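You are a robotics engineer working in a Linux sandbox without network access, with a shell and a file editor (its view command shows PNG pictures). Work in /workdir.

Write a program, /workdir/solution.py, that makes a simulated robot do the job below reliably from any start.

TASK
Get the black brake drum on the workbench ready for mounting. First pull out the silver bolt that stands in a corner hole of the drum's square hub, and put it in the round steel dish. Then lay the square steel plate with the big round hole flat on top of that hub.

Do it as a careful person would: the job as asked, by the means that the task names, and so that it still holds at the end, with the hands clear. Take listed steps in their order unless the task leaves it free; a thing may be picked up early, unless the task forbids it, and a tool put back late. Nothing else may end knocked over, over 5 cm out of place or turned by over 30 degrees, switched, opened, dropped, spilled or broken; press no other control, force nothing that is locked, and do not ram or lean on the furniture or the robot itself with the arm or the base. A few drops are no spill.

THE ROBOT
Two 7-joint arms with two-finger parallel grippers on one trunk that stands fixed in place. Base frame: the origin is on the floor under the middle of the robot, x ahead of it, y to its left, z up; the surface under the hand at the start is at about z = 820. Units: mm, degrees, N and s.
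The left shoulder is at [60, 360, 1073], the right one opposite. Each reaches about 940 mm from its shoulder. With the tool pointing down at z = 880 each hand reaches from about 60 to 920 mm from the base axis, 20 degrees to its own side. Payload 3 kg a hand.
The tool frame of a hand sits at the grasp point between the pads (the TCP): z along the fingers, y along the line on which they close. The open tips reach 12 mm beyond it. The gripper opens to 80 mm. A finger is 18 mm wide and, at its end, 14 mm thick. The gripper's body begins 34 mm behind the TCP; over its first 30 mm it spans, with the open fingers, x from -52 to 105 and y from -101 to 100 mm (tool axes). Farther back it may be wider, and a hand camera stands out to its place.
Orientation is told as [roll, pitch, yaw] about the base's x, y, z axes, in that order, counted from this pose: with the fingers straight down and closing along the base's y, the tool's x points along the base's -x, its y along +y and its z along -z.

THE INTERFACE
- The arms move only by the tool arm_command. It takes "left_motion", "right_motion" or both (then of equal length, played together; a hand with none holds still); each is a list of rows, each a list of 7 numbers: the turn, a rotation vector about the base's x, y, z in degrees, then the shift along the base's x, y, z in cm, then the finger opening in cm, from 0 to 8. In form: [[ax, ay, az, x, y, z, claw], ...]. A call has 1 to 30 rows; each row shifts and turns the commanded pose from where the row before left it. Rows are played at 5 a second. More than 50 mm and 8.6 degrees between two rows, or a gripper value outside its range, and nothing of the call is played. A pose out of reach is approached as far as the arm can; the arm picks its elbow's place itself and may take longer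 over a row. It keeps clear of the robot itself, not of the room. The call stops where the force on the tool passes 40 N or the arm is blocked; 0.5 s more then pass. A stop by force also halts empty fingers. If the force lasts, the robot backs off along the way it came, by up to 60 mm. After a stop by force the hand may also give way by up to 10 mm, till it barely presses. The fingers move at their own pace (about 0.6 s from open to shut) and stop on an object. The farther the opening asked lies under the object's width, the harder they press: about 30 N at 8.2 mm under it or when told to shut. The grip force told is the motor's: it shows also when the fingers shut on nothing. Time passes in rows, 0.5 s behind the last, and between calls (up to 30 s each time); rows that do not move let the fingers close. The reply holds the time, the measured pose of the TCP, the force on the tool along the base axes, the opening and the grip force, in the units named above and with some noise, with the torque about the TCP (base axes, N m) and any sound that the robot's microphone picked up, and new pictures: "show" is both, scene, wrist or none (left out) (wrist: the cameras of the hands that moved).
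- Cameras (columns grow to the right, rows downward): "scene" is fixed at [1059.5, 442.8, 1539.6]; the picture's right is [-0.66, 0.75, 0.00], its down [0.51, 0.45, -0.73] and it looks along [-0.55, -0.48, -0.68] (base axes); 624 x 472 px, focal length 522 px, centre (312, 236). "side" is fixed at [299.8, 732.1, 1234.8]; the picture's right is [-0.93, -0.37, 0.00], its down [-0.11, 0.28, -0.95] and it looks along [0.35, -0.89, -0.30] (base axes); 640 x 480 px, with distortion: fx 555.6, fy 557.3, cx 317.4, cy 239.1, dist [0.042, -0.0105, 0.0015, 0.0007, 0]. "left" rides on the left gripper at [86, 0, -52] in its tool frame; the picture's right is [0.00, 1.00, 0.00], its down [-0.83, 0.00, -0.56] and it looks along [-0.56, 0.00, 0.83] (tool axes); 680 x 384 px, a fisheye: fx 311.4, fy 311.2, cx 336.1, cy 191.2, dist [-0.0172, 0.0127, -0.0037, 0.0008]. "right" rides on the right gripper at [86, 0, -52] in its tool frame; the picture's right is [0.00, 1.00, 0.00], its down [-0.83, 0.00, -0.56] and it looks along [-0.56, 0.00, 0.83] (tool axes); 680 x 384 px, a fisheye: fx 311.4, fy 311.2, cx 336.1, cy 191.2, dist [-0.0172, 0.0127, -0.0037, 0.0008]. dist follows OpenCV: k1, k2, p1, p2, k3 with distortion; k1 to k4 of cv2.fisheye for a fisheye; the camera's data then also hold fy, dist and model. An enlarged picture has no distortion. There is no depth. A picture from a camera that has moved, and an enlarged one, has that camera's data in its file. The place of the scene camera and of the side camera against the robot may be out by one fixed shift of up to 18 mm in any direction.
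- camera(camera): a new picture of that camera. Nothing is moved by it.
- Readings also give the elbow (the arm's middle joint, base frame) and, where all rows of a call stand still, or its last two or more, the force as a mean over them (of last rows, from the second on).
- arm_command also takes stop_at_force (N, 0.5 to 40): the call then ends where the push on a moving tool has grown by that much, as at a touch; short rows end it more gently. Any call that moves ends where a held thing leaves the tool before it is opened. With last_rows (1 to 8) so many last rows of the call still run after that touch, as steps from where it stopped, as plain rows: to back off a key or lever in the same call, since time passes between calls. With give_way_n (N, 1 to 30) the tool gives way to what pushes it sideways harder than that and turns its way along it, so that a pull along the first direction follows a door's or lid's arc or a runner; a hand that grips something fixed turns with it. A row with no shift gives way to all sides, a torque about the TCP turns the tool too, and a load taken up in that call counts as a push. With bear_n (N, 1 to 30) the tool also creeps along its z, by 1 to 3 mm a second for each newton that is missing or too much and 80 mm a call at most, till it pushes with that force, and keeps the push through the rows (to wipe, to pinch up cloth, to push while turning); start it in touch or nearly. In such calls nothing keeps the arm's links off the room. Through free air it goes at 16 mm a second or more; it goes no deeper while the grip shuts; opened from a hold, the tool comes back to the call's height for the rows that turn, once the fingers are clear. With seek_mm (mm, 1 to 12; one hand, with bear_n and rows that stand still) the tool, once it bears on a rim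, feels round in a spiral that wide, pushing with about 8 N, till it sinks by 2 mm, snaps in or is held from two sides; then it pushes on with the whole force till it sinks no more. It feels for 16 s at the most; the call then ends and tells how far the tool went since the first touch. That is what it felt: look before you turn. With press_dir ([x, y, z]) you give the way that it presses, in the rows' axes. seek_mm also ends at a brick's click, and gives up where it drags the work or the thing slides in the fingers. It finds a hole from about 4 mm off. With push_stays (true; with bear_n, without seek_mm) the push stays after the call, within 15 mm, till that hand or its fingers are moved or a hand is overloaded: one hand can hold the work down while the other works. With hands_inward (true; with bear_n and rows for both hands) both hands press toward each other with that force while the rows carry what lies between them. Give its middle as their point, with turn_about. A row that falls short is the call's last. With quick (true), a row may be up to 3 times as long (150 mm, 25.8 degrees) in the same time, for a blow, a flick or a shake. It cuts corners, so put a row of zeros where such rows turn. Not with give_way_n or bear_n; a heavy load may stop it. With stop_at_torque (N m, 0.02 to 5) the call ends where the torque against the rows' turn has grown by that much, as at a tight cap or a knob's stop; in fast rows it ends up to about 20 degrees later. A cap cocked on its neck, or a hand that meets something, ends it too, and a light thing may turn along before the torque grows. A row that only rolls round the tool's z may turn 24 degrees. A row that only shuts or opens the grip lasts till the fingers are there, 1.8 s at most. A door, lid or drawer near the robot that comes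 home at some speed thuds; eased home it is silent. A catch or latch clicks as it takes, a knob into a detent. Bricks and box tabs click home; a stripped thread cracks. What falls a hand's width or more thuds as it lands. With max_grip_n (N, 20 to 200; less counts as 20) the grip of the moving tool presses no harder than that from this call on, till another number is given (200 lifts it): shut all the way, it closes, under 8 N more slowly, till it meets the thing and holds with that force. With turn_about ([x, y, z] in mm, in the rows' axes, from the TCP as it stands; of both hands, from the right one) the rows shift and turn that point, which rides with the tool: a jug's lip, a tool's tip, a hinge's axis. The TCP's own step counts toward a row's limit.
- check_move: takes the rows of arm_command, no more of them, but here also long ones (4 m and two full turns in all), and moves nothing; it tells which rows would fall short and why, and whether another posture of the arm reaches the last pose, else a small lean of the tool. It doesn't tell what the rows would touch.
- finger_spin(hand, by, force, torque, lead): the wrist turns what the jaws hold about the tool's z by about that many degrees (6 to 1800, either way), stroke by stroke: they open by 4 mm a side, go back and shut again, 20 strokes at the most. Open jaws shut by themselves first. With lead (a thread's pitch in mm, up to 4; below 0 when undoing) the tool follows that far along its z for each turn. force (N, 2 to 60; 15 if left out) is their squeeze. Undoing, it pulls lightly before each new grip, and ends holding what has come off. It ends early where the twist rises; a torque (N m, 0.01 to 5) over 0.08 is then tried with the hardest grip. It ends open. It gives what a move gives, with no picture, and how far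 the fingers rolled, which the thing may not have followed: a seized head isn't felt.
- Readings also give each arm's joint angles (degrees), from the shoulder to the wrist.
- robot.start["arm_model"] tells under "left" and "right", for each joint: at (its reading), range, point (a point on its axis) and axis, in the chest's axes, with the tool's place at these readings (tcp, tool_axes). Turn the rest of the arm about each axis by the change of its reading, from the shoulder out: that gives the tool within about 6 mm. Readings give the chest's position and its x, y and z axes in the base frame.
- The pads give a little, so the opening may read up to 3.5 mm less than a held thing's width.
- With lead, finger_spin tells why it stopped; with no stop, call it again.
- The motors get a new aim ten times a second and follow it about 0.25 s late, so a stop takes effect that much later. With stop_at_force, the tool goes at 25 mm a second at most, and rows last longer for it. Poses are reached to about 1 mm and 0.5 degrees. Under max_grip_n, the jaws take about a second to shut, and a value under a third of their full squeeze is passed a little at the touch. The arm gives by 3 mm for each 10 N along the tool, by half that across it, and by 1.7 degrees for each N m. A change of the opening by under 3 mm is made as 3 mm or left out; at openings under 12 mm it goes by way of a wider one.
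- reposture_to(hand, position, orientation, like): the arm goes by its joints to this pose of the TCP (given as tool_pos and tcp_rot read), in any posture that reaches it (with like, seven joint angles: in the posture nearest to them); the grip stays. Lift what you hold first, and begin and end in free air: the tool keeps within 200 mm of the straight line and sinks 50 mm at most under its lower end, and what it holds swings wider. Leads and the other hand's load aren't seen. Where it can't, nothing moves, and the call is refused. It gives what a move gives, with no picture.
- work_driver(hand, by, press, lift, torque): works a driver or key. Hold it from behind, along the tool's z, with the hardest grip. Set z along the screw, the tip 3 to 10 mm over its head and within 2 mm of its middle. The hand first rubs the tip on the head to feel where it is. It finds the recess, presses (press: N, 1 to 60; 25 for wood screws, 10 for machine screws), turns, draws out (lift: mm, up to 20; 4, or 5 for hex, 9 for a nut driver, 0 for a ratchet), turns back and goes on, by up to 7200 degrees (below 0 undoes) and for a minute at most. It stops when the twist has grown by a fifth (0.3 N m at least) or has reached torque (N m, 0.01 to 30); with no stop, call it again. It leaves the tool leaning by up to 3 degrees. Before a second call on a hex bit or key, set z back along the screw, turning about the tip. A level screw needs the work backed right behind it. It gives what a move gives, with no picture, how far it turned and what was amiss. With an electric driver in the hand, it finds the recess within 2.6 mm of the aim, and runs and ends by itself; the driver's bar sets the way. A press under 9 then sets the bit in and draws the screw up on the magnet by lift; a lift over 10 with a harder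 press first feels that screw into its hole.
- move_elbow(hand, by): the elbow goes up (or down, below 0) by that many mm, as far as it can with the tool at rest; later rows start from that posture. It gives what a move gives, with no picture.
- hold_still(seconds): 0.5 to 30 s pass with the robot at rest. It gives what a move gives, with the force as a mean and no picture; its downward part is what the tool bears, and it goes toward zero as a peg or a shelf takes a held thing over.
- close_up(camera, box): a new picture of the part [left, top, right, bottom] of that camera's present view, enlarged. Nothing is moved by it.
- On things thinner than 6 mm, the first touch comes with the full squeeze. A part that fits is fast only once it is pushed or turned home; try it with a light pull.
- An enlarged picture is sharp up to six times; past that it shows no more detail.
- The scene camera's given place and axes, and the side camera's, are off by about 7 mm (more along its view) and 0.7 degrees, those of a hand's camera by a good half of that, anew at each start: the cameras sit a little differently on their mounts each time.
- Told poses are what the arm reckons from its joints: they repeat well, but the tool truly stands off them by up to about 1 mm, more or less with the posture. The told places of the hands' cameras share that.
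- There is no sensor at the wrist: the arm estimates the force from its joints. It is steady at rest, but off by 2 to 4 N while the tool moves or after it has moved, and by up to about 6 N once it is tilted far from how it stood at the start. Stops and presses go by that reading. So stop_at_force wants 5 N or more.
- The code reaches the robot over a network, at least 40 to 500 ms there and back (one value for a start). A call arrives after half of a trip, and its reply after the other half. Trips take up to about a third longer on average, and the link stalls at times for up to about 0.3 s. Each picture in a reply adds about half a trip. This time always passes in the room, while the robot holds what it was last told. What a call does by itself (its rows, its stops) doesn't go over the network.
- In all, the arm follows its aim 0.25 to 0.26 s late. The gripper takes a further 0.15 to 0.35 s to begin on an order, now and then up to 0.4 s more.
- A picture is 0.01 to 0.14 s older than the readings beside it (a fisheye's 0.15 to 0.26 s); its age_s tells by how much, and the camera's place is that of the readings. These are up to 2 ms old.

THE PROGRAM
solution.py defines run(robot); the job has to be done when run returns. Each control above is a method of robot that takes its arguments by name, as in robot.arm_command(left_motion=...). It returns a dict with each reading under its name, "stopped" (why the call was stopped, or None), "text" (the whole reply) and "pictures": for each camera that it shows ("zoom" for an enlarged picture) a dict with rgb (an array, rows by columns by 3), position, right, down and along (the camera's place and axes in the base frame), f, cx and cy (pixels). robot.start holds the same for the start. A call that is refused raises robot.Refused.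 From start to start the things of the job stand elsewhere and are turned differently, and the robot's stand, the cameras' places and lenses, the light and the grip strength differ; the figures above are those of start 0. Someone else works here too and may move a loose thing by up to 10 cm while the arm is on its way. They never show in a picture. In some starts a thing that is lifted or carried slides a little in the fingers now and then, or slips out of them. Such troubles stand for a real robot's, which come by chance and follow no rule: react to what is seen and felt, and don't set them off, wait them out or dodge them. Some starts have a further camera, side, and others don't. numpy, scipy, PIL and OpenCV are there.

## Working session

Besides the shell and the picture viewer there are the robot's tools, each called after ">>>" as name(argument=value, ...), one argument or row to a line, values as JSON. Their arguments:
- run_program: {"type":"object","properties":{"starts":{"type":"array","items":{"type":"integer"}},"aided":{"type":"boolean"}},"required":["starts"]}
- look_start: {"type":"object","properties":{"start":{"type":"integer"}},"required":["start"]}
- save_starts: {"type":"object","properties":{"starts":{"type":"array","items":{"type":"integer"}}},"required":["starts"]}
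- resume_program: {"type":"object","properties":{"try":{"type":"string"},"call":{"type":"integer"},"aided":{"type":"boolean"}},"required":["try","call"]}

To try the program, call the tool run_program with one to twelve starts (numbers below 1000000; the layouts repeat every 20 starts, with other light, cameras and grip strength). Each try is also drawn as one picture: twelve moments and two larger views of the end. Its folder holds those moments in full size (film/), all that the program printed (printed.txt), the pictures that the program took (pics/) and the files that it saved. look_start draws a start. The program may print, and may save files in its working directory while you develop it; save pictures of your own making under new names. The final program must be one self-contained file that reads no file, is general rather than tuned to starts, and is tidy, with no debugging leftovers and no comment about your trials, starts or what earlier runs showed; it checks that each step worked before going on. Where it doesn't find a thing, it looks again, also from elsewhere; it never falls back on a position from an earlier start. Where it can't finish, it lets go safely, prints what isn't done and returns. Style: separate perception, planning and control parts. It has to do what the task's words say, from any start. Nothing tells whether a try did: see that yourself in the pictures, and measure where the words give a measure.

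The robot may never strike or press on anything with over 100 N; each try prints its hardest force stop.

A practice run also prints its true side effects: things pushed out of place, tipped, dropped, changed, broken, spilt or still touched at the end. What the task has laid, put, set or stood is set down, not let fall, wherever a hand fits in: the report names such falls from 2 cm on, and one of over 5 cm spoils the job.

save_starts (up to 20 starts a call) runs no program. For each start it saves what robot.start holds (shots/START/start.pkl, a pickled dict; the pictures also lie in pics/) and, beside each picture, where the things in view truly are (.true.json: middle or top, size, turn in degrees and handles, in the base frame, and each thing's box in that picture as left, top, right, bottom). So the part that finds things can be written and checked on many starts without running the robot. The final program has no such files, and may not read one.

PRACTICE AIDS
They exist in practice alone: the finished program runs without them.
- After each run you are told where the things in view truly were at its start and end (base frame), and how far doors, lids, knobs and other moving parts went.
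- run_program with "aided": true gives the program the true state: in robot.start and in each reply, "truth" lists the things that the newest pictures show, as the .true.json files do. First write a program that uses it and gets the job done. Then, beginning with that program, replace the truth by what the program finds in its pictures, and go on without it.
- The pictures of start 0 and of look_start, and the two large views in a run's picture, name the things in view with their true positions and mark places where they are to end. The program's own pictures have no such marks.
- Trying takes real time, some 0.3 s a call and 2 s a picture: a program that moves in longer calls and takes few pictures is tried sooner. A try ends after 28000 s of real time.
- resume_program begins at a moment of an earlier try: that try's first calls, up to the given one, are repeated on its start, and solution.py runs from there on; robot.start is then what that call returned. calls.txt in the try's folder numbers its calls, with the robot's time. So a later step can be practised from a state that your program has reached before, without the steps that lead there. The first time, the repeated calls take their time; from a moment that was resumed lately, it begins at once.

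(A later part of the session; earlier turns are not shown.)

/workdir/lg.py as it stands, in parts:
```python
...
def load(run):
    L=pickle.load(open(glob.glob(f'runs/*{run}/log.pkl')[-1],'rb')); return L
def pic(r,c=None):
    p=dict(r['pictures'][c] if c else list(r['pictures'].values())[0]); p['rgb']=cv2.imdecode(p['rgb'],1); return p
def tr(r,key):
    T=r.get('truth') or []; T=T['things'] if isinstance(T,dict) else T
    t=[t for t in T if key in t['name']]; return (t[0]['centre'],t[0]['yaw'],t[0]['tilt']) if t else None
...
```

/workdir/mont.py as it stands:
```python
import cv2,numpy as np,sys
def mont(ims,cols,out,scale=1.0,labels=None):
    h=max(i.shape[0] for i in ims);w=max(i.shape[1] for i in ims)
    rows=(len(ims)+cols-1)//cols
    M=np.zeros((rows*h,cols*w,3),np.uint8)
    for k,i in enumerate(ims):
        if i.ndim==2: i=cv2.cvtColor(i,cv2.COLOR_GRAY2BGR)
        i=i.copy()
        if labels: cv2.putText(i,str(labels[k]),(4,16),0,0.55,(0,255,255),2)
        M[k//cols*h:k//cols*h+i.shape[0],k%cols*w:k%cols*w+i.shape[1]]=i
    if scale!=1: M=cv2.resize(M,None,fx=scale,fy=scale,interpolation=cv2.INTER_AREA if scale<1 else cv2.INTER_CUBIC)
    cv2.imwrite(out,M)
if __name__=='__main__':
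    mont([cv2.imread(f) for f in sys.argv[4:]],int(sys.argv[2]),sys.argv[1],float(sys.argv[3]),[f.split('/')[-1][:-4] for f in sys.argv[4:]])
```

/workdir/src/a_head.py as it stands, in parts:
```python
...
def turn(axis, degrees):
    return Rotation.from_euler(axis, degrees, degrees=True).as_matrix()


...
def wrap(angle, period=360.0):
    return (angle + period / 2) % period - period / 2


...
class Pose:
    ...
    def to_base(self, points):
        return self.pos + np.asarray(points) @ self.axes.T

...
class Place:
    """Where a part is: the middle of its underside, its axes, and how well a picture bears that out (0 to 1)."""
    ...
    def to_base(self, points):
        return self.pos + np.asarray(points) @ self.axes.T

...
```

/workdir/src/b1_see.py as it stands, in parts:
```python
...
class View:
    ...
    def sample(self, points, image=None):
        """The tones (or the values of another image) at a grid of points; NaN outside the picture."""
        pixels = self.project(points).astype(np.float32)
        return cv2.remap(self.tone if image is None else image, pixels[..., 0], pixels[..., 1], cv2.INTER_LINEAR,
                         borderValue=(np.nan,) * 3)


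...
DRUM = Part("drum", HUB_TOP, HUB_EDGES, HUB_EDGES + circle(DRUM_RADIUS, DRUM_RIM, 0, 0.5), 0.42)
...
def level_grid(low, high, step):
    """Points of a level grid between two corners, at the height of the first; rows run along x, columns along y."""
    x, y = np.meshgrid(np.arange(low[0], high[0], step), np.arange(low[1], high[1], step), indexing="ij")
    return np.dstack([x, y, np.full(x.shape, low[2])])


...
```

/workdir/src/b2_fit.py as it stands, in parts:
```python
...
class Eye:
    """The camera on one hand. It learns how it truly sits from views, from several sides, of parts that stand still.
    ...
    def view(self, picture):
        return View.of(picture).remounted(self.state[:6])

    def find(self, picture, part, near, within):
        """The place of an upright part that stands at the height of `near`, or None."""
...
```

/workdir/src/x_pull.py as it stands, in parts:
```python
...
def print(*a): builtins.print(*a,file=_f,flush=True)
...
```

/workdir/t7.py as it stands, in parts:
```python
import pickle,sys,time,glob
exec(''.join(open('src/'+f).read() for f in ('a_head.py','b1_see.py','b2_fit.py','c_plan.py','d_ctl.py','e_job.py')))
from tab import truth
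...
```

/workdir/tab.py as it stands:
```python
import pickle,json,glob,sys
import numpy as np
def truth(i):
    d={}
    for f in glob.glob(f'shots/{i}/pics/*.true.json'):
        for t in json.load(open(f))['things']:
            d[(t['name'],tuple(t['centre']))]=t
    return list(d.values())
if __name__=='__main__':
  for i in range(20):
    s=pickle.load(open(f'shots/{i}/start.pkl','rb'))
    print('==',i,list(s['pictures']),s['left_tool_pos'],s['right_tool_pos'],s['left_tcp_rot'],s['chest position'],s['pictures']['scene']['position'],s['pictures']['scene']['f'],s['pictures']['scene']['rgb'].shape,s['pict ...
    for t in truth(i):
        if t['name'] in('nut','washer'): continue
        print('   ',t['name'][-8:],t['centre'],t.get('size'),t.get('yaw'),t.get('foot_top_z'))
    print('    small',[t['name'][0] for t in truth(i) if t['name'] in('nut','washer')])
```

>>> run_program(
  starts=[5,8,12,13,14,18,2,6,7,10,11,20],
  aided=true,
)

```text
start 5: the program ran to its end; ended at 254 s after 132 calls; force stops 0; side effects: none; picture: runs/014_start5/film.png
truly, at the start (base frame, mm): silver flange bolt middle [711.0, -111.0, 939.0], turned -138.0 degrees; steel parts dish middle [532.0, 21.0, 841.0], turned 123.0 degrees; steel setting plate middle [842.0, 377.0, 825.0], turned 160.0 degrees; right brake drum middle [759.0, -116.0, 888.0], turned -137.0 degrees; washer middle [520.0, -17.0, 835.0], turned 118.0 degrees; nut middle [544.0, 51.0, 838.0], turned 158.0 degrees; washer middle [495.0, 35.0, 835.0], turned 118.0 degrees; nut middle [521.0, 16.0, 838.0], turned -172.0 degrees; nut middle [561.0, 9.0, 838.0], turned 128.0 degrees
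truly, at the end (base frame, mm): silver flange bolt middle [521.0, 61.0, 842.0], turned 136.0 degrees; steel parts dish middle [532.0, 21.0, 841.0], turned 123.0 degrees; steel setting plate middle [760.0, -116.0, 947.0], turned -144.0 degrees; right brake drum middle [759.0, -116.0, 888.0], turned -137.0 degrees
[46 88s] new area 1630.0
[61 117s] Trying again: the plate has moved.
[82 157s] slide left 0
[110 212s] mount right 0
[122 236s] tips over boss True 1.3999999999999773 sunk 2.7797907790771887
[130 249s] plate on hub 0.91 [ 0.2 -0.   1.1] 0.1 -6.6
[132 254s] end

start 8: the program ran to its end; ended at 201 s after 119 calls; force stops 0; side effects: none; picture: runs/014_start8/film.png
truly, at the start (base frame, mm): silver flange bolt middle [794.0, -101.0, 939.0], turned -46.0 degrees; steel parts dish middle [482.0, -92.0, 841.0], turned 175.0 degrees; steel setting plate middle [928.0, 474.0, 825.0], turned -143.0 degrees; right brake drum middle [798.0, -52.0, 888.0], turned -45.0 degrees; washer middle [505.0, -124.0, 835.0], turned 170.0 degrees; nut middle [510.0, -76.0, 838.0], turned -180.0 degrees; nut middle [480.0, -104.0, 838.0], turned -120.0 degrees; washer middle [448.0, -112.0, 835.0], turned 170.0 degrees; nut middle [467.0, -64.0, 838.0], turned -150.0 degrees; crumpled paper ball middle [706.0, -426.0, 846.0], turned -135.0 degrees
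truly, at the end (base frame, mm): silver flange bolt middle [485.0, -55.0, 842.0], turned 29.0 degrees; steel parts dish middle [482.0, -92.0, 841.0], turned 175.0 degrees; steel setting plate middle [798.0, -53.0, 947.0], turned 135.0 degrees; right brake drum middle [798.0, -52.0, 888.0], turned -45.0 degrees
[43 68s] new area 1287.75
[64 104s] slide left 30
[95 168s] mount right -8
[109 190s] tips over boss True 0.27688552680592693 sunk 2.3656266080694195
[117 196s] plate on hub 0.99 [0.2 0.5 0.9] 0.1 0.8
[119 201s] end

start 12: the program ran to its end; ended at 155 s after 92 calls; force stops 0; side effects: none; picture: runs/014_start12/film.png
truly, at the start (base frame, mm): silver flange bolt middle [697.0, -85.0, 939.0], turned -166.0 degrees; steel parts dish middle [451.0, -344.0, 841.0], turned 99.0 degrees; steel setting plate middle [559.0, 365.0, 825.0], turned 43.0 degrees; right brake drum middle [738.0, -113.0, 888.0], turned -166.0 degrees; sponge middle [710.0, 230.0, 836.0]; nut middle [475.0, -322.0, 838.0], turned 134.0 degrees; yellow flange bolt middle [762.0, 365.0, 840.0], turned 21.0 degrees; nut middle [473.0, -368.0, 838.0], turned 104.0 degrees; nut middle [439.0, -345.0, 838.0], turned 164.0 degrees; yellow flange bolt middle [750.0, 400.0, 840.0], turned -16.0 degrees; washer middle [423.0, -316.0, 835.0], turned 94.0 degrees; washer middle [425.0, -374.0, 835.0], turned 94.0 degrees; yellow flange bolt middle [762.0, 435.0, 840.0], turned -53.0 degrees; yellow flange bolt middle [750.0, 470.0, 840.0], turned -90.0 degrees
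truly, at the end (base frame, mm): silver flange bolt middle [475.0, -342.0, 842.0], turned -132.0 degrees; steel parts dish middle [451.0, -344.0, 841.0], turned 99.0 degrees; steel setting plate middle [739.0, -114.0, 947.0], turned 18.0 degrees; right brake drum middle [738.0, -113.0, 888.0], turned -166.0 degrees; washer middle [425.0, -374.0, 835.0], turned 94.0 degrees; nut middle [439.0, -345.0, 838.0], turned 164.0 degrees; nut middle [473.0, -368.0, 838.0], turned 104.0 degrees; washer middle [423.0, -316.0, 835.0], turned 94.0 degrees; nut middle [475.0, -322.0, 838.0], turned 134.0 degrees
[43 68s] new area 935.5
[66 107s] mount left 15
[80 133s] tips over boss True 0.5795186786084514 sunk 2.2802537243296683
[90 149s] plate on hub 1.0 [-0.1 -0.5  0.1] 0.1 4.2
[92 155s] end

start 13: the program ran to its end; ended at 64 s after 42 calls; force stops 0; side effects: drum right bolt1 was dropped, not set down; silver flange bolt was let fall 13 cm into its place; picture: runs/014_start13/film.png
truly, at the start (base frame, mm): silver flange bolt middle [555.0, 7.0, 939.0], turned -123.0 degrees; steel parts dish middle [567.0, -311.0, 841.0], turned 35.0 degrees; steel setting plate middle [758.0, 256.0, 825.0], turned 90.0 degrees; right brake drum middle [604.0, 14.0, 888.0], turned -123.0 degrees; washer middle [580.0, -274.0, 835.0], turned 30.0 degrees; nut middle [561.0, -301.0, 838.0], turned 100.0 degrees; nut middle [597.0, -323.0, 838.0], turned 70.0 degrees; washer middle [529.0, -301.0, 835.0], turned 30.0 degrees; nut middle [555.0, -341.0, 838.0], turned 40.0 degrees; crumpled paper ball middle [706.0, -497.0, 846.0], turned -135.0 degrees
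truly, at the end (base frame, mm): silver flange bolt middle [606.0, -245.0, 828.0], turned 98.0 degrees; steel parts dish middle [567.0, -311.0, 841.0], turned 35.0 degrees; steel setting plate middle [758.0, 256.0, 825.0], turned 90.0 degrees; right brake drum middle [604.0, 14.0, 888.0], turned -123.0 degrees
[30 48s] Trying again: the right arm was stopped (stopped in row 10 (right hand): the held thing left the tool; the commanded pose is now the measured one).
[30 48s] LOST at [ 566. -154.  947.] w 0.0
[42 64s] Not done: lost
[42 64s] end

start 14: the program ran to its end; ended at 359 s after 201 calls; force stops 0; side effects: setting plate on the floor; setting plate was dropped, not set down; steel setting plate was let fall 115 cm into its place; picture: runs/014_start14/film.png
truly, at the start (base frame, mm): silver flange bolt middle [654.0, -207.0, 939.0], turned -43.0 degrees; steel parts dish middle [414.0, 1.0, 841.0], turned 123.0 degrees; steel setting plate middle [868.0, 416.0, 825.0], turned 122.0 degrees; right brake drum middle [655.0, -158.0, 888.0], turned -43.0 degrees; sponge middle [877.0, 85.0, 836.0]; nut middle [426.0, 30.0, 838.0], turned 158.0 degrees; nut middle [443.0, -12.0, 838.0], turned 128.0 degrees
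truly, at the end (base frame, mm): silver flange bolt middle [436.0, 11.0, 842.0], turned -67.0 degrees; steel parts dish middle [414.0, 1.0, 841.0], turned 123.0 degrees; steel setting plate middle [235.0, 605.0, 5.0], turned 38.0 degrees; right brake drum middle [656.0, -158.0, 888.0], turned -43.0 degrees; nut middle [443.0, -12.0, 838.0], turned 128.0 degrees; nut middle [403.0, -5.0, 838.0], turned -172.0 degrees; nut middle [426.0, 30.0, 838.0], turned 158.0 degrees; washer middle [402.0, -37.0, 835.0], turned 118.0 degrees; washer middle [377.0, 15.0, 835.0], turned 118.0 degrees
[44 69s] new area 1260.25
[68 113s] mount left 8
[77 132s] Trying again: the drum has moved.
[96 187s] Trying again: the drum is not where it was thought to be.
[138 256s] Trying again: the drum is nowhere to be seen.
[156 298s] Trying again: the drum is not where it was thought to be.
[198 355s] Trying again: the drum is nowhere to be seen.
[198 355s] LOST at [ 344.  489. 1207.] w 79.7

    self.seek(DRUM, PLATE)
    ~~~~~~~~~^^^^^^^^^^^^^
  File "solution.py", line 1018, in seek
    raise Trouble(f"the {missing[0].name} is nowhere to be seen")
<run_path>.Trouble: the drum is nowhere to be seen

During handling of the above exception, another exception occurred:

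Traceback (most recent call last):
  File "solution.py", line 1361, in run
    try: _real_run(p)
         ~~~~~~~~~^^^
  File "solution.py", line 1322, in run
    Job(robot).run()
    ~~~~~~~~~~~~~~^^
  File "solution.py", line 1311, in run
    self.persist(self.move_plate)
    ~~~~~~~~~~~~^^^^^^^^^^^^^^^^^
  File "solution.py", line 1304, in persist
    self.back_off()
    ~~~~~~~~~~~~~^^
  File "solution.py", line 1332, in _survey_back_off
    top = HUB_TOP if span(at, self.world.drum.pos) < 150 else 0
                              ^^^^^^^^^^^^^^^^^^^
AttributeError: 'NoneType' object has no attribute 'pos'

[201 359s] end

start 18: the program ran to its end; ended at 82 s after 42 calls; force stops 0; side effects: drum right bolt1 was dropped, not set down; silver flange bolt was let fall 14 cm into its place; picture: runs/014_start18/film.png
truly, at the start (base frame, mm): silver flange bolt middle [810.0, -191.0, 939.0], turned 163.0 degrees; steel parts dish middle [489.0, 60.0, 841.0], turned 29.0 degrees; steel setting plate middle [835.0, 247.0, 825.0], turned 113.0 degrees; right brake drum middle [830.0, -236.0, 888.0], turned 163.0 degrees; washer middle [506.0, 96.0, 835.0], turned 24.0 degrees; nut middle [484.0, 71.0, 838.0], turned 94.0 degrees; washer middle [452.0, 75.0, 835.0], turned 24.0 degrees; nut middle [517.0, 45.0, 838.0], turned 64.0 degrees; crumpled paper ball middle [671.0, -461.0, 846.0], turned -135.0 degrees; nut middle [474.0, 32.0, 838.0], turned 34.0 degrees
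truly, at the end (base frame, mm): silver flange bolt middle [678.0, -114.0, 828.0], turned 151.0 degrees; steel parts dish middle [489.0, 60.0, 841.0], turned 29.0 degrees; steel setting plate middle [835.0, 247.0, 825.0], turned 113.0 degrees; right brake drum middle [830.0, -236.0, 888.0], turned 163.0 degrees
[30 60s] Trying again: the right arm was stopped (stopped in row 10 (right hand): the held thing left the tool; the commanded pose is now the measured one).
[30 60s] LOST at [693. -98. 953.] w 0.0
[42 81s] Not done: lost
[42 81s] end

start 2: the program ran to its end; ended at 156 s after 89 calls; force stops 0; side effects: none; picture: runs/014_start2/film.png
truly, at the start (base frame, mm): silver flange bolt middle [708.0, -89.0, 939.0], turned -135.0 degrees; steel parts dish middle [504.0, -182.0, 841.0], turned -162.0 degrees; steel setting plate middle [663.0, 197.0, 825.0], turned 66.0 degrees; right brake drum middle [757.0, -92.0, 888.0], turned -135.0 degrees; nut middle [507.0, -193.0, 838.0], turned -97.0 degrees; washer middle [481.0, -214.0, 835.0], turned -167.0 degrees; nut middle [479.0, -162.0, 838.0], turned -127.0 degrees; washer middle [538.0, -203.0, 835.0], turned -167.0 degrees; nut middle [524.0, -157.0, 838.0], turned -157.0 degrees
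truly, at the end (base frame, mm): silver flange bolt middle [493.0, -137.0, 842.0], turned -89.0 degrees; steel parts dish middle [504.0, -182.0, 841.0], turned -162.0 degrees; steel setting plate middle [758.0, -91.0, 947.0], turned 49.0 degrees; right brake drum middle [757.0, -92.0, 888.0], turned -135.0 degrees
[43 77s] new area 1131.75
[65 115s] mount right -8
[79 141s] tips over boss True -0.24839498003700555 sunk 2.078896660277451
[87 150s] plate on hub 0.94 [0.6 0.  0.9] 0.4 3.8
[89 156s] end

start 6: the program ran to its end; ended at 141 s after 91 calls; force stops 0; side effects: none; picture: runs/014_start6/film.png
truly, at the start (base frame, mm): silver flange bolt middle [669.0, 321.0, 939.0], turned 1.0 degrees; steel parts dish middle [552.0, 111.0, 841.0], turned -149.0 degrees; steel setting plate middle [367.0, 502.0, 825.0], turned 23.0 degrees; right brake drum middle [636.0, 357.0, 888.0], turned 1.0 degrees; washer middle [537.0, 74.0, 835.0], turned -154.0 degrees; nut middle [557.0, 100.0, 838.0], turned -84.0 degrees; nut middle [523.0, 125.0, 838.0], turned -114.0 degrees; washer middle [590.0, 98.0, 835.0], turned -154.0 degrees; nut middle [566.0, 140.0, 838.0], turned -144.0 degrees; sponge middle [560.0, 630.0, 836.0]
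truly, at the end (base frame, mm): silver flange bolt middle [530.0, 153.0, 842.0], turned 91.0 degrees; steel parts dish middle [552.0, 111.0, 841.0], turned -149.0 degrees; steel setting plate middle [636.0, 358.0, 947.0], turned 1.0 degrees; right brake drum middle [636.0, 357.0, 888.0], turned 1.0 degrees
[44 66s] new area 819.25
[67 103s] mount left 0
[80 124s] tips over boss True 0.2999999999999545 sunk 3.392601013977469
[89 137s] plate on hub 0.98 [-0.5  0.   1. ] 0.4 -0.4
[91 141s] end

start 7: the program ran to its end; ended at 183 s after 110 calls; force stops 0; side effects: none; picture: runs/014_start7/film.png
truly, at the start (base frame, mm): silver flange bolt middle [773.0, -121.0, 939.0], turned 134.0 degrees; steel parts dish middle [406.0, -182.0, 841.0], turned 83.0 degrees; steel setting plate middle [632.0, 107.0, 825.0], turned 38.0 degrees; right brake drum middle [770.0, -170.0, 888.0], turned 135.0 degrees; nut middle [420.0, -211.0, 838.0], turned 88.0 degrees; nut middle [435.0, -168.0, 838.0], turned 118.0 degrees; nut middle [394.0, -180.0, 838.0], turned 148.0 degrees; washer middle [373.0, -204.0, 835.0], turned 78.0 degrees; washer middle [387.0, -148.0, 835.0], turned 78.0 degrees; crumpled paper ball middle [671.0, -532.0, 846.0], turned -135.0 degrees
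truly, at the end (base frame, mm): silver flange bolt middle [433.0, -143.0, 842.0], turned 22.0 degrees; steel parts dish middle [406.0, -182.0, 841.0], turned 83.0 degrees; steel setting plate middle [771.0, -171.0, 947.0], turned -46.0 degrees; right brake drum middle [770.0, -170.0, 888.0], turned 135.0 degrees
[45 79s] new area 784.0
[63 108s] Trying again: the plate has moved.
[87 147s] mount right -8
[100 170s] tips over boss True 0.3516050199630172 sunk 1.2099395906548125
[108 178s] plate on hub 0.86 [ 0.2 -0.4  0.5] 0.2 -0.4
[110 183s] end

start 10: the program ran to its end; ended at 170 s after 116 calls; force stops 2, the hardest at 40 N; side effects: none; picture: runs/014_start10/film.png
truly, at the start (base frame, mm): silver flange bolt middle [465.0, 419.0, 939.0], turned 79.0 degrees; steel parts dish middle [315.0, 85.0, 841.0], turned -8.0 degrees; steel setting plate middle [321.0, 652.0, 825.0], turned 61.0 degrees; right brake drum middle [422.0, 394.0, 888.0], turned 79.0 degrees; sponge middle [560.0, 630.0, 836.0]; washer middle [294.0, 119.0, 835.0], turned -13.0 degrees; nut middle [329.0, 56.0, 838.0], turned 27.0 degrees; washer middle [350.0, 103.0, 835.0], turned -13.0 degrees; nut middle [318.0, 97.0, 838.0], turned 57.0 degrees
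truly, at the end (base frame, mm): silver flange bolt middle [341.0, 79.0, 842.0], turned -102.0 degrees; steel parts dish middle [315.0, 85.0, 841.0], turned -8.0 degrees; steel setting plate middle [423.0, 395.0, 947.0], turned 72.0 degrees; right brake drum middle [422.0, 394.0, 888.0], turned 79.0 degrees
[43 69s] new area 943.5
[65 100s] Trying again: the fingers did not get into the plate's hole.
[92 138s] mount left 0
[106 158s] tips over boss True 0.4843103217474436 sunk 3.449251098334912
[114 168s] plate on hub 0.97 [0.5 0.6 0.8] 0.5 -6.9
[116 170s] end

start 11: the program ran to its end; ended at 137 s after 89 calls; force stops 1, the hardest at 40 N; side effects: none; picture: runs/014_start11/film.png
truly, at the start (base frame, mm): silver flange bolt middle [551.0, 269.0, 939.0], turned -87.0 degrees; steel parts dish middle [317.0, 64.0, 841.0], turned 7.0 degrees; steel setting plate middle [295.0, 550.0, 825.0], turned -44.0 degrees; right brake drum middle [586.0, 304.0, 888.0], turned -87.0 degrees; sponge middle [560.0, 630.0, 836.0]; washer middle [346.0, 91.0, 835.0], turned 2.0 degrees; nut middle [338.0, 40.0, 838.0], turned 42.0 degrees; nut middle [317.0, 76.0, 838.0], turned 72.0 degrees; nut middle [293.0, 43.0, 838.0], turned 12.0 degrees; washer middle [288.0, 91.0, 835.0], turned 2.0 degrees
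truly, at the end (base frame, mm): silver flange bolt middle [342.0, 59.0, 842.0], turned 93.0 degrees; steel parts dish middle [317.0, 64.0, 841.0], turned 7.0 degrees; steel setting plate middle [587.0, 304.0, 947.0], turned -87.0 degrees; right brake drum middle [586.0, 304.0, 888.0], turned -87.0 degrees
[45 74s] new area 909.25
[67 105s] mount left 8
[79 127s] tips over boss True 0.6151060046674957 sunk 2.5179616614599354
[87 134s] plate on hub 0.95 [ 0.2 -0.8  0.7] 0.4 0.3
[89 137s] end

start 20: the program ran to its end; ended at 164 s after 95 calls; force stops 0; side effects: none; picture: runs/014_start20/film.png
truly, at the start (base frame, mm): silver flange bolt middle [743.0, 17.0, 939.0], turned -135.0 degrees; steel parts dish middle [587.0, -179.0, 841.0], turned -91.0 degrees; steel setting plate middle [706.0, 215.0, 825.0], turned -34.0 degrees; right brake drum middle [792.0, 14.0, 888.0], turned -135.0 degrees; nut middle [560.0, -197.0, 838.0], turned -56.0 degrees; nut middle [599.0, -181.0, 838.0], turned -26.0 degrees; nut middle [570.0, -153.0, 838.0], turned -86.0 degrees; washer middle [610.0, -212.0, 835.0], turned -96.0 degrees; washer middle [618.0, -154.0, 835.0], turned -96.0 degrees
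truly, at the end (base frame, mm): silver flange bolt middle [559.0, -174.0, 842.0], turned 51.0 degrees; steel parts dish middle [587.0, -179.0, 841.0], turned -91.0 degrees; steel setting plate middle [743.0, 142.0, 825.0], turned -35.0 degrees; right brake drum middle [792.0, 14.0, 888.0], turned -135.0 degrees
[45 84s] new area 718.0
[67 121s] Trying again: the fingers did not get into the plate's hole.
[86 151s] Trying again: the left arm has no way to move the plate.
[90 158s] Trying again: neither arm can take the plate.
[91 158s] Trying again: neither arm can take the plate.
[92 158s] Trying again: neither arm can take the plate.
[93 158s] Trying again: neither arm can take the plate.
[94 158s] Trying again: neither arm can take the plate.
[95 158s] Trying again: neither arm can take the plate.
[95 158s] Not done: too many attempts
[95 158s] end
```

```bash
cd /workdir && python3 lg.py 014_start14 66 80 4 | cut -c1-170; cp v/m.png v/a.png; python3 lg.py 014_start20 60 92 6 | cut -c1-170
```

```text
66 112s l 18 F6.0 [863.3, 413.5, 833.3] [0, 8, -176] f [-1, 0, 3] w 0.0 stopped in row 17 (left hand): the force on the tool changed by as much as was asked; the commande
67 113s l 5 F6.0 [863.2, 413.6, 833.3] [0, 8, -176] f [0, 0, 2] w 0.0 stopped in row 4 (left hand): the force on the tool changed by as much as was asked; the commanded p
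68 CAM left silver=([436,11,842],-67,79) plate=([868,416,825],122,0) drum=([656,-158,888],-43,0)
69 114s l 1 F [863.7, 414.8, 835.4] [0, 8, -176] f [-1, 1, -2] w 0.0 
70 120s l 1 F [864.2, 415.1, 835.2] [0, 8, -175] f [1, 1, 1] w 21.4 
71 122s l 7 F [863.9, 414.9, 888.2] [0, 8, -176] f [-3, 1, -8] w 21.4 
72 CAM left silver=([436,11,842],-67,79) plate=([869,417,878],120,0) drum=([656,-158,888],-43,0)
73 check ok
74 124s l 6 F [863.7, 415.4, 988.1] [0, 8, -175] f [-2, 2, -8] w 21.4 
75 128s l 18 F [759.1, 128.0, 990.5] [0, 8, -167] f [-2, 1, -7] w 21.8 
76 132s l 18 F [653.5, -159.9, 992.6] [0, 8, -158] f [-3, 2, -7] w 21.8 
77 CAM left silver=([436,11,842],-67,79) plate=([658,-157,982],138,1) drum=([656,-158,888],-43,0)
78 134s l 7 F [653.2, -159.4, 1048.4] [0, 8, -158] f [-2, 0, -6] w 21.8 
79 check ok
60 check ok
61 113s l 14 F [705.2, 217.0, 911.5] [0, -8, -82] f [-1, 2, 1] w 0.0 
62 114s l 1 F [704.9, 217.2, 891.4] [0, -8, -82] f [-1, 1, 1] w 0.0 
63 CAM left silver=([559,-174,842],51,79) plate=([706,215,825],-34,0) drum=([792,14,888],-135,0)
64 116s l 4 F [704.0, 217.0, 861.5] [0, -8, -82] f [0, 0, 1] w 0.0 
65 120s l 18 F6.0 [704.5, 217.1, 832.4] [0, -8, -82] f [0, 2, 2] w 0.0 stopped in row 17 (left hand): the force on the tool changed by as much as was asked; the commanded
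66 121s l 4 F6.0 [704.3, 217.2, 832.4] [0, -8, -83] f [-1, 1, 3] w 0.0 stopped in row 3 (left hand): the force on the tool changed by as much as was asked; the commanded 
67 CAM left silver=([559,-174,842],51,79) plate=([743,142,825],-35,0) drum=([792,14,888],-135,0)
68 124s l 7 F [704.3, 218.0, 887.0] [0, -8, -83] f [0, 0, 0] w 0.0 
69 check ok
70 125s l 1 F [704.1, 217.9, 917.1] [0, -8, -83] f [-1, 1, 1] w 0.0 
71 130s l 21 F [340.7, 490.8, 1222.1] [0, 0, 25] f [1, 0, 2] w 0.0 
72 CAM scene silver=([559,-174,842],51,79) plate=([743,142,825],-35,0) drum=([792,14,888],-135,0)
73 133s l 1 F [340.9, 490.7, 1222.1] [0, 0, 25] f [0, 0, 2] w 79.9 
74 check ok
75 138s l 22 F [752.5, 4.8, 1051.7] [0, -12, 15] f [-2, 0, 2] w 79.9 
76 CAM left silver=([559,-174,842],51,79) plate=([743,142,825],-35,0) drum=([792,14,888],-135,0)
77 check ok
78 142s l 15 F [776.0, 51.2, 1051.6] [0, -12, -65] f [-1, 0, 1] w 79.9 
79 CAM left silver=([559,-174,842],51,79) plate=([743,142,825],-35,0) drum=([792,14,888],-135,0)
80 check ok
81 146s l 12 F [724.5, 212.2, 954.6] [0, 15, -13] f [0, -1, 0] w 79.9 
82 CAM left silver=([559,-174,842],51,79) plate=([743,142,825],-35,0) drum=([792,14,888],-135,0)
83 check ok
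84 148s l 3 F [707.0, 153.8, 999.6] [0, 0, -18] f [-1, 2, 0] w 79.9 
85 CAM left silver=([559,-174,842],51,79) plate=([743,142,825],-35,0) drum=([792,14,888],-135,0)
86 151s l 1 F [706.1, 153.0, 999.6] [0, 0, -18] f [-1, 1, 2] w 0.0 
87 153s l 7 F [706.5, 153.1, 1054.3] [0, 0, -18] f [0, 0, 1] w 0.0 
88 check ok
89 158s l 18 F [340.9, 491.2, 1222.8] [-1, 0, 25] f [0, 3, 3] w 0.0 
90 CAM scene silver=([559,-174,842],51,79) plate=([743,142,825],-35,0) drum=([792,14,888],-135,0)
91 CAM scene silver=([559,-174,842],51,79) plate=([743,142,825],-35,0) drum=([792,14,888],-135,0)
```

View /workdir/v/a.png

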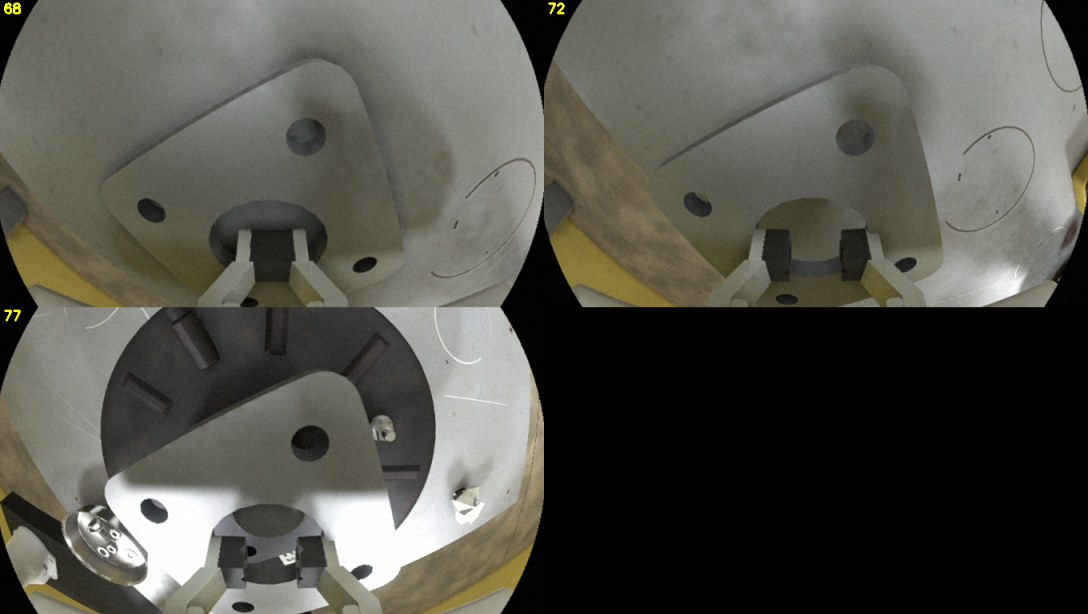

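View /workdir/v/m.png

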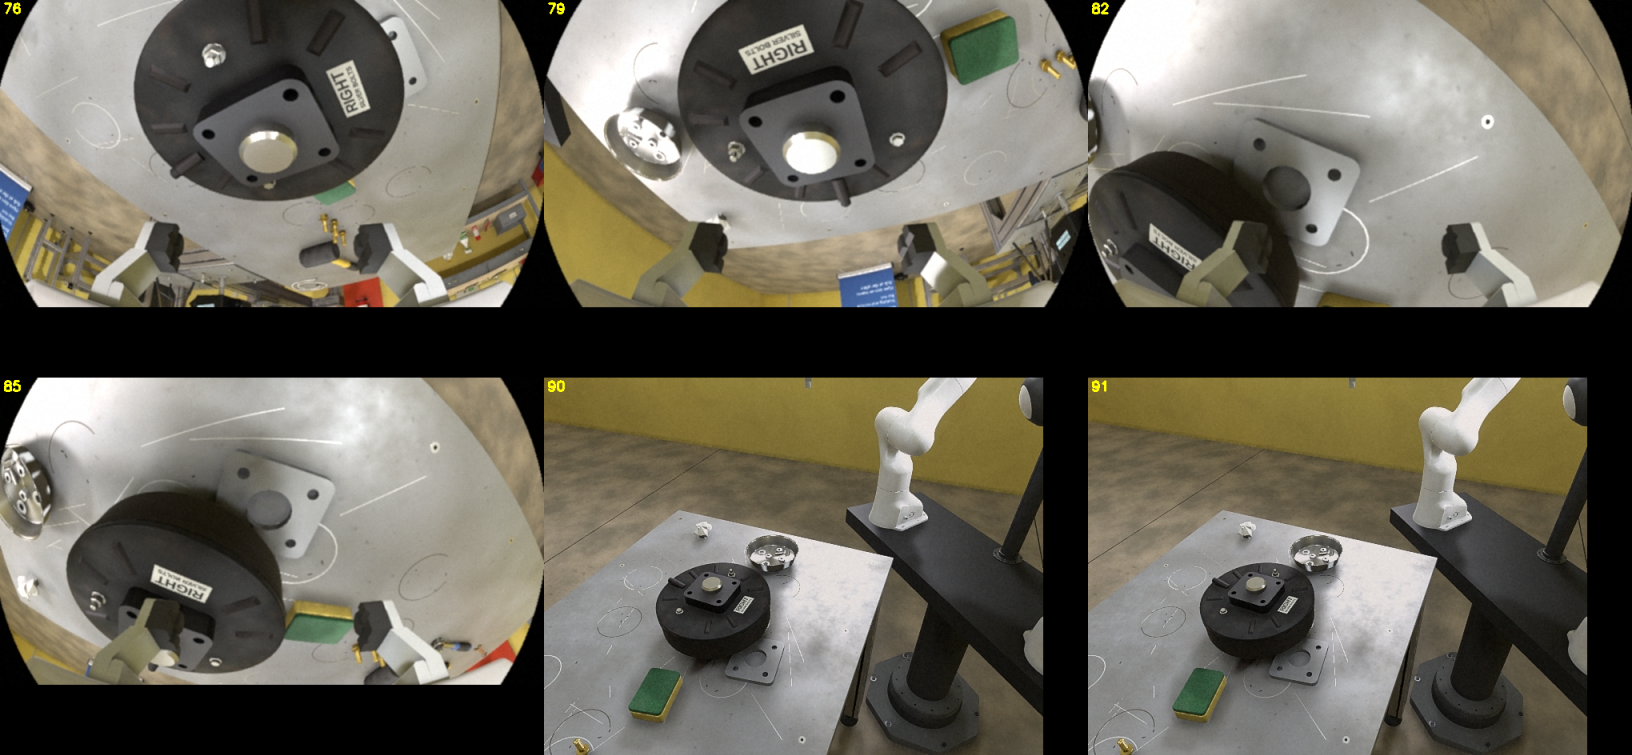

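```bash
cd /workdir && python3 lg.py 014_start13 28 43 4 | cut -c1-150; cp v/m.png v/a.png; python3 lg.py 014_start18 28 43 4 | cut -c1-150; python3 - <<'E'
import cv2,numpy as np
cv2.imwrite('v/m.png',np.vstack([cv2.imread('v/a.png'),cv2.imread('v/m.png')]))
from tab import truth
for i in range(20):
    T=truth(i); g=lambda k:np.array([t for t in T if k in t['name']][0]['centre'][:2])
    print(i,'plate-drum %.0f plate-dish %.0f drum-dish %.0f'%tuple(np.linalg.norm(g(a)-g(b)) for a,b in(('plate','drum'),('plate','dish'),('drum','dish'))),end=' | ')
E
```

```text
28 45s r 4 F [555.0, 3.6, 1020.2] [0, -20, 46] f [-1, 1, -4] w 14.0 
29 check ok
30 48s r 18 F [571.2, -151.4, 993.7] [0, -10, 26] f [-1, 3, 0] w 0.0 stopped in row 10 (right hand): the held thing left the tool; the commanded pose 
31 50s r 7 F [571.1, -151.7, 1049.3] [0, -10, 26] f [-2, 1, -2] w 0.0 
32 52s r 1 F [571.1, -151.6, 1049.1] [0, -10, 26] f [-2, 1, -2] w 79.5 
33 CAM right silver=([606,-245,828],98,79) plate=([758,256,825],90,0) drum=([604,14,888],-123,0)
34 check ok
35 55s r 10 F [565.8, -153.7, 945.3] [0, 0, 77] f [0, 2, 3] w 79.5 
36 CAM right silver=([606,-245,828],98,79) plate=([758,256,825],90,0) drum=([604,14,888],-123,0)
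37 check ok
38 60s r 21 F [532.1, -133.1, 990.5] [0, 0, -33] f [-1, -1, -1] w 79.5 
39 CAM right silver=([606,-245,828],98,79) plate=([758,256,825],90,0) drum=([604,14,888],-123,0)
40 check ok
41 64s r 16 F [340.3, -491.9, 1222.7] [0, 0, -25] f [0, 4, 0] w 79.5 
42 CAM scene silver=([606,-245,828],98,79) plate=([758,256,825],90,0) drum=([604,14,888],-123,0)
28 56s r 4 F [808.4, -191.4, 1020.7] [0, -20, -8] f [0, 0, -2] w 15.6 
29 check ok
30 60s r 22 F [696.6, -97.6, 1000.3] [0, -13, 11] f [-2, 0, -1] w 0.0 stopped in row 10 (right hand): the held thing left the tool; the commanded pose
31 62s r 7 F [696.2, -98.1, 1055.0] [0, -12, 11] f [-1, 0, -2] w 0.0 
32 64s r 1 F [696.2, -98.1, 1055.1] [0, -12, 11] f [-1, 0, -2] w 80.0 
33 CAM right silver=([678,-114,828],151,79) plate=([835,247,825],113,0) drum=([830,-236,888],163,0)
34 check ok
35 69s r 13 F [684.7, -138.1, 989.8] [0, 0, 77] f [-3, 1, 0] w 80.0 
36 CAM right silver=([678,-114,828],151,79) plate=([835,247,825],113,0) drum=([830,-236,888],163,0)
37 check ok
38 75s r 21 F [692.8, -98.5, 944.7] [0, 0, -32] f [-4, 0, -1] w 80.0 
39 CAM right silver=([678,-114,828],151,79) plate=([835,247,825],113,0) drum=([830,-236,888],163,0)
40 check ok
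41 81s r 20 F [340.9, -491.1, 1223.1] [0, 0, -25] f [-3, 0, -2] w 80.0 
42 CAM scene silver=([678,-114,828],151,79) plate=([835,247,825],113,0) drum=([830,-236,888],163,0)
0 plate-drum 219 plate-dish 413 drum-dish 282 | 1 plate-drum 520 plate-dish 354 drum-dish 428 | 2 plate-drum 304 plate-dish 411 drum-dish 269 | 3 plate-drum 338 plate-dish 715 drum-dish 402 | 4 plate-drum 447 plate-dish 598 drum-dish 335 | 5 plate-drum 500 plate-dish 472 drum-dish 265 | 6 plate-drum 306 plate-dish 433 drum-dish 260 | 7 plate-drum 309 plate-dish 367 drum-dish 364 | 8 plate-drum 542 plate-dish 721 drum-dish 319 | 9 plate-drum 450 plate-dish 240 drum-dish 351 | 10 plate-drum 277 plate-dish 567 drum-dish 327 | 11 plate-drum 381 plate-dish 486 drum-dish 361 | 12 plate-drum 510 plate-dish 717 drum-dish 368 | 13 plate-drum 287 plate-dish 598 drum-dish 327 | 14 plate-drum 612 plate-dish 615 drum-dish 289 | 15 plate-drum 497 plate-dish 637 drum-dish 405 | 16 plate-drum 431 plate-dish 722 drum-dish 292 | 17 plate-drum 377 plate-dish 673 drum-dish 328 | 18 plate-drum 483 plate-dish 393 drum-dish 452 | 19 plate-drum 448 plate-dish 676 drum-dish 298 | 
```

View /workdir/v/m.png

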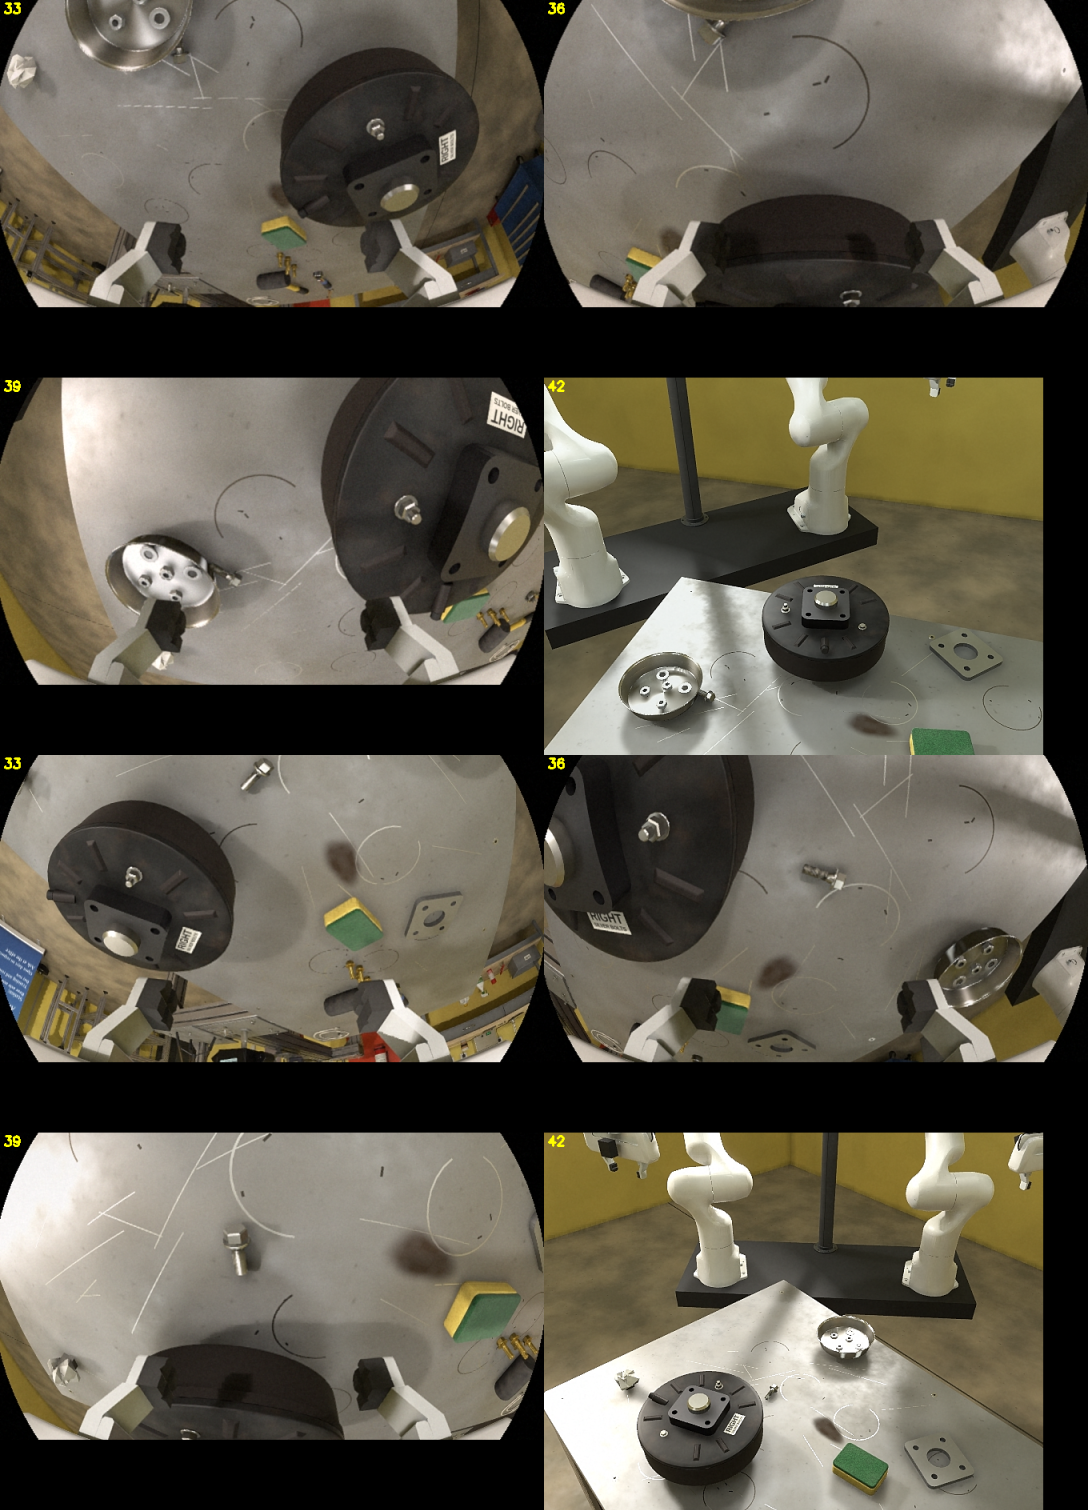

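```bash
cd /workdir && cat > t9.py <<'E'
exec(''.join(open('src/'+f).read() for f in ('a_head.py','b1_see.py','b2_fit.py','c_plan.py')))
from lg import *
from mont import mont
out=[]
for run in ('014_start20','014_start2','014_start6'):
    L=load(run); eye=Eye(); V=[]
    for i,(n,kw,r) in enumerate(L[:20]):
        if n=='camera' and kw['camera']!='scene':
            c,yaw,_=tr(r,'drum'); p=pic(r); d=eye.find(p,DRUM,np.array([*c[:2],820.]),30); V.append(p)
    d=Place(d.pos,turn('z',yaw+wrap(d.yaw-yaw,180)))
    for p in V[:2]:
        v=eye.view(p); g=d.to_base(level_grid((-135,-135,96),(135,135),0.5))
        im=np.nan_to_num(v.sample(g,p['rgb'].astype(np.float32))); im=(255*(im/255)**0.7).astype(np.uint8)[...,::-1].copy()
        for k in range(-120,121,20):
            cv2.line(im,(270+2*k,0),(270+2*k,6),(0,0,255)); cv2.line(im,(0,270+2*k),(6,270+2*k),(0,0,255))
        out.append(im)
mont(out,3,'v/m.png',1.0)
E
python3 t9.py
```

```text
(no output)
```

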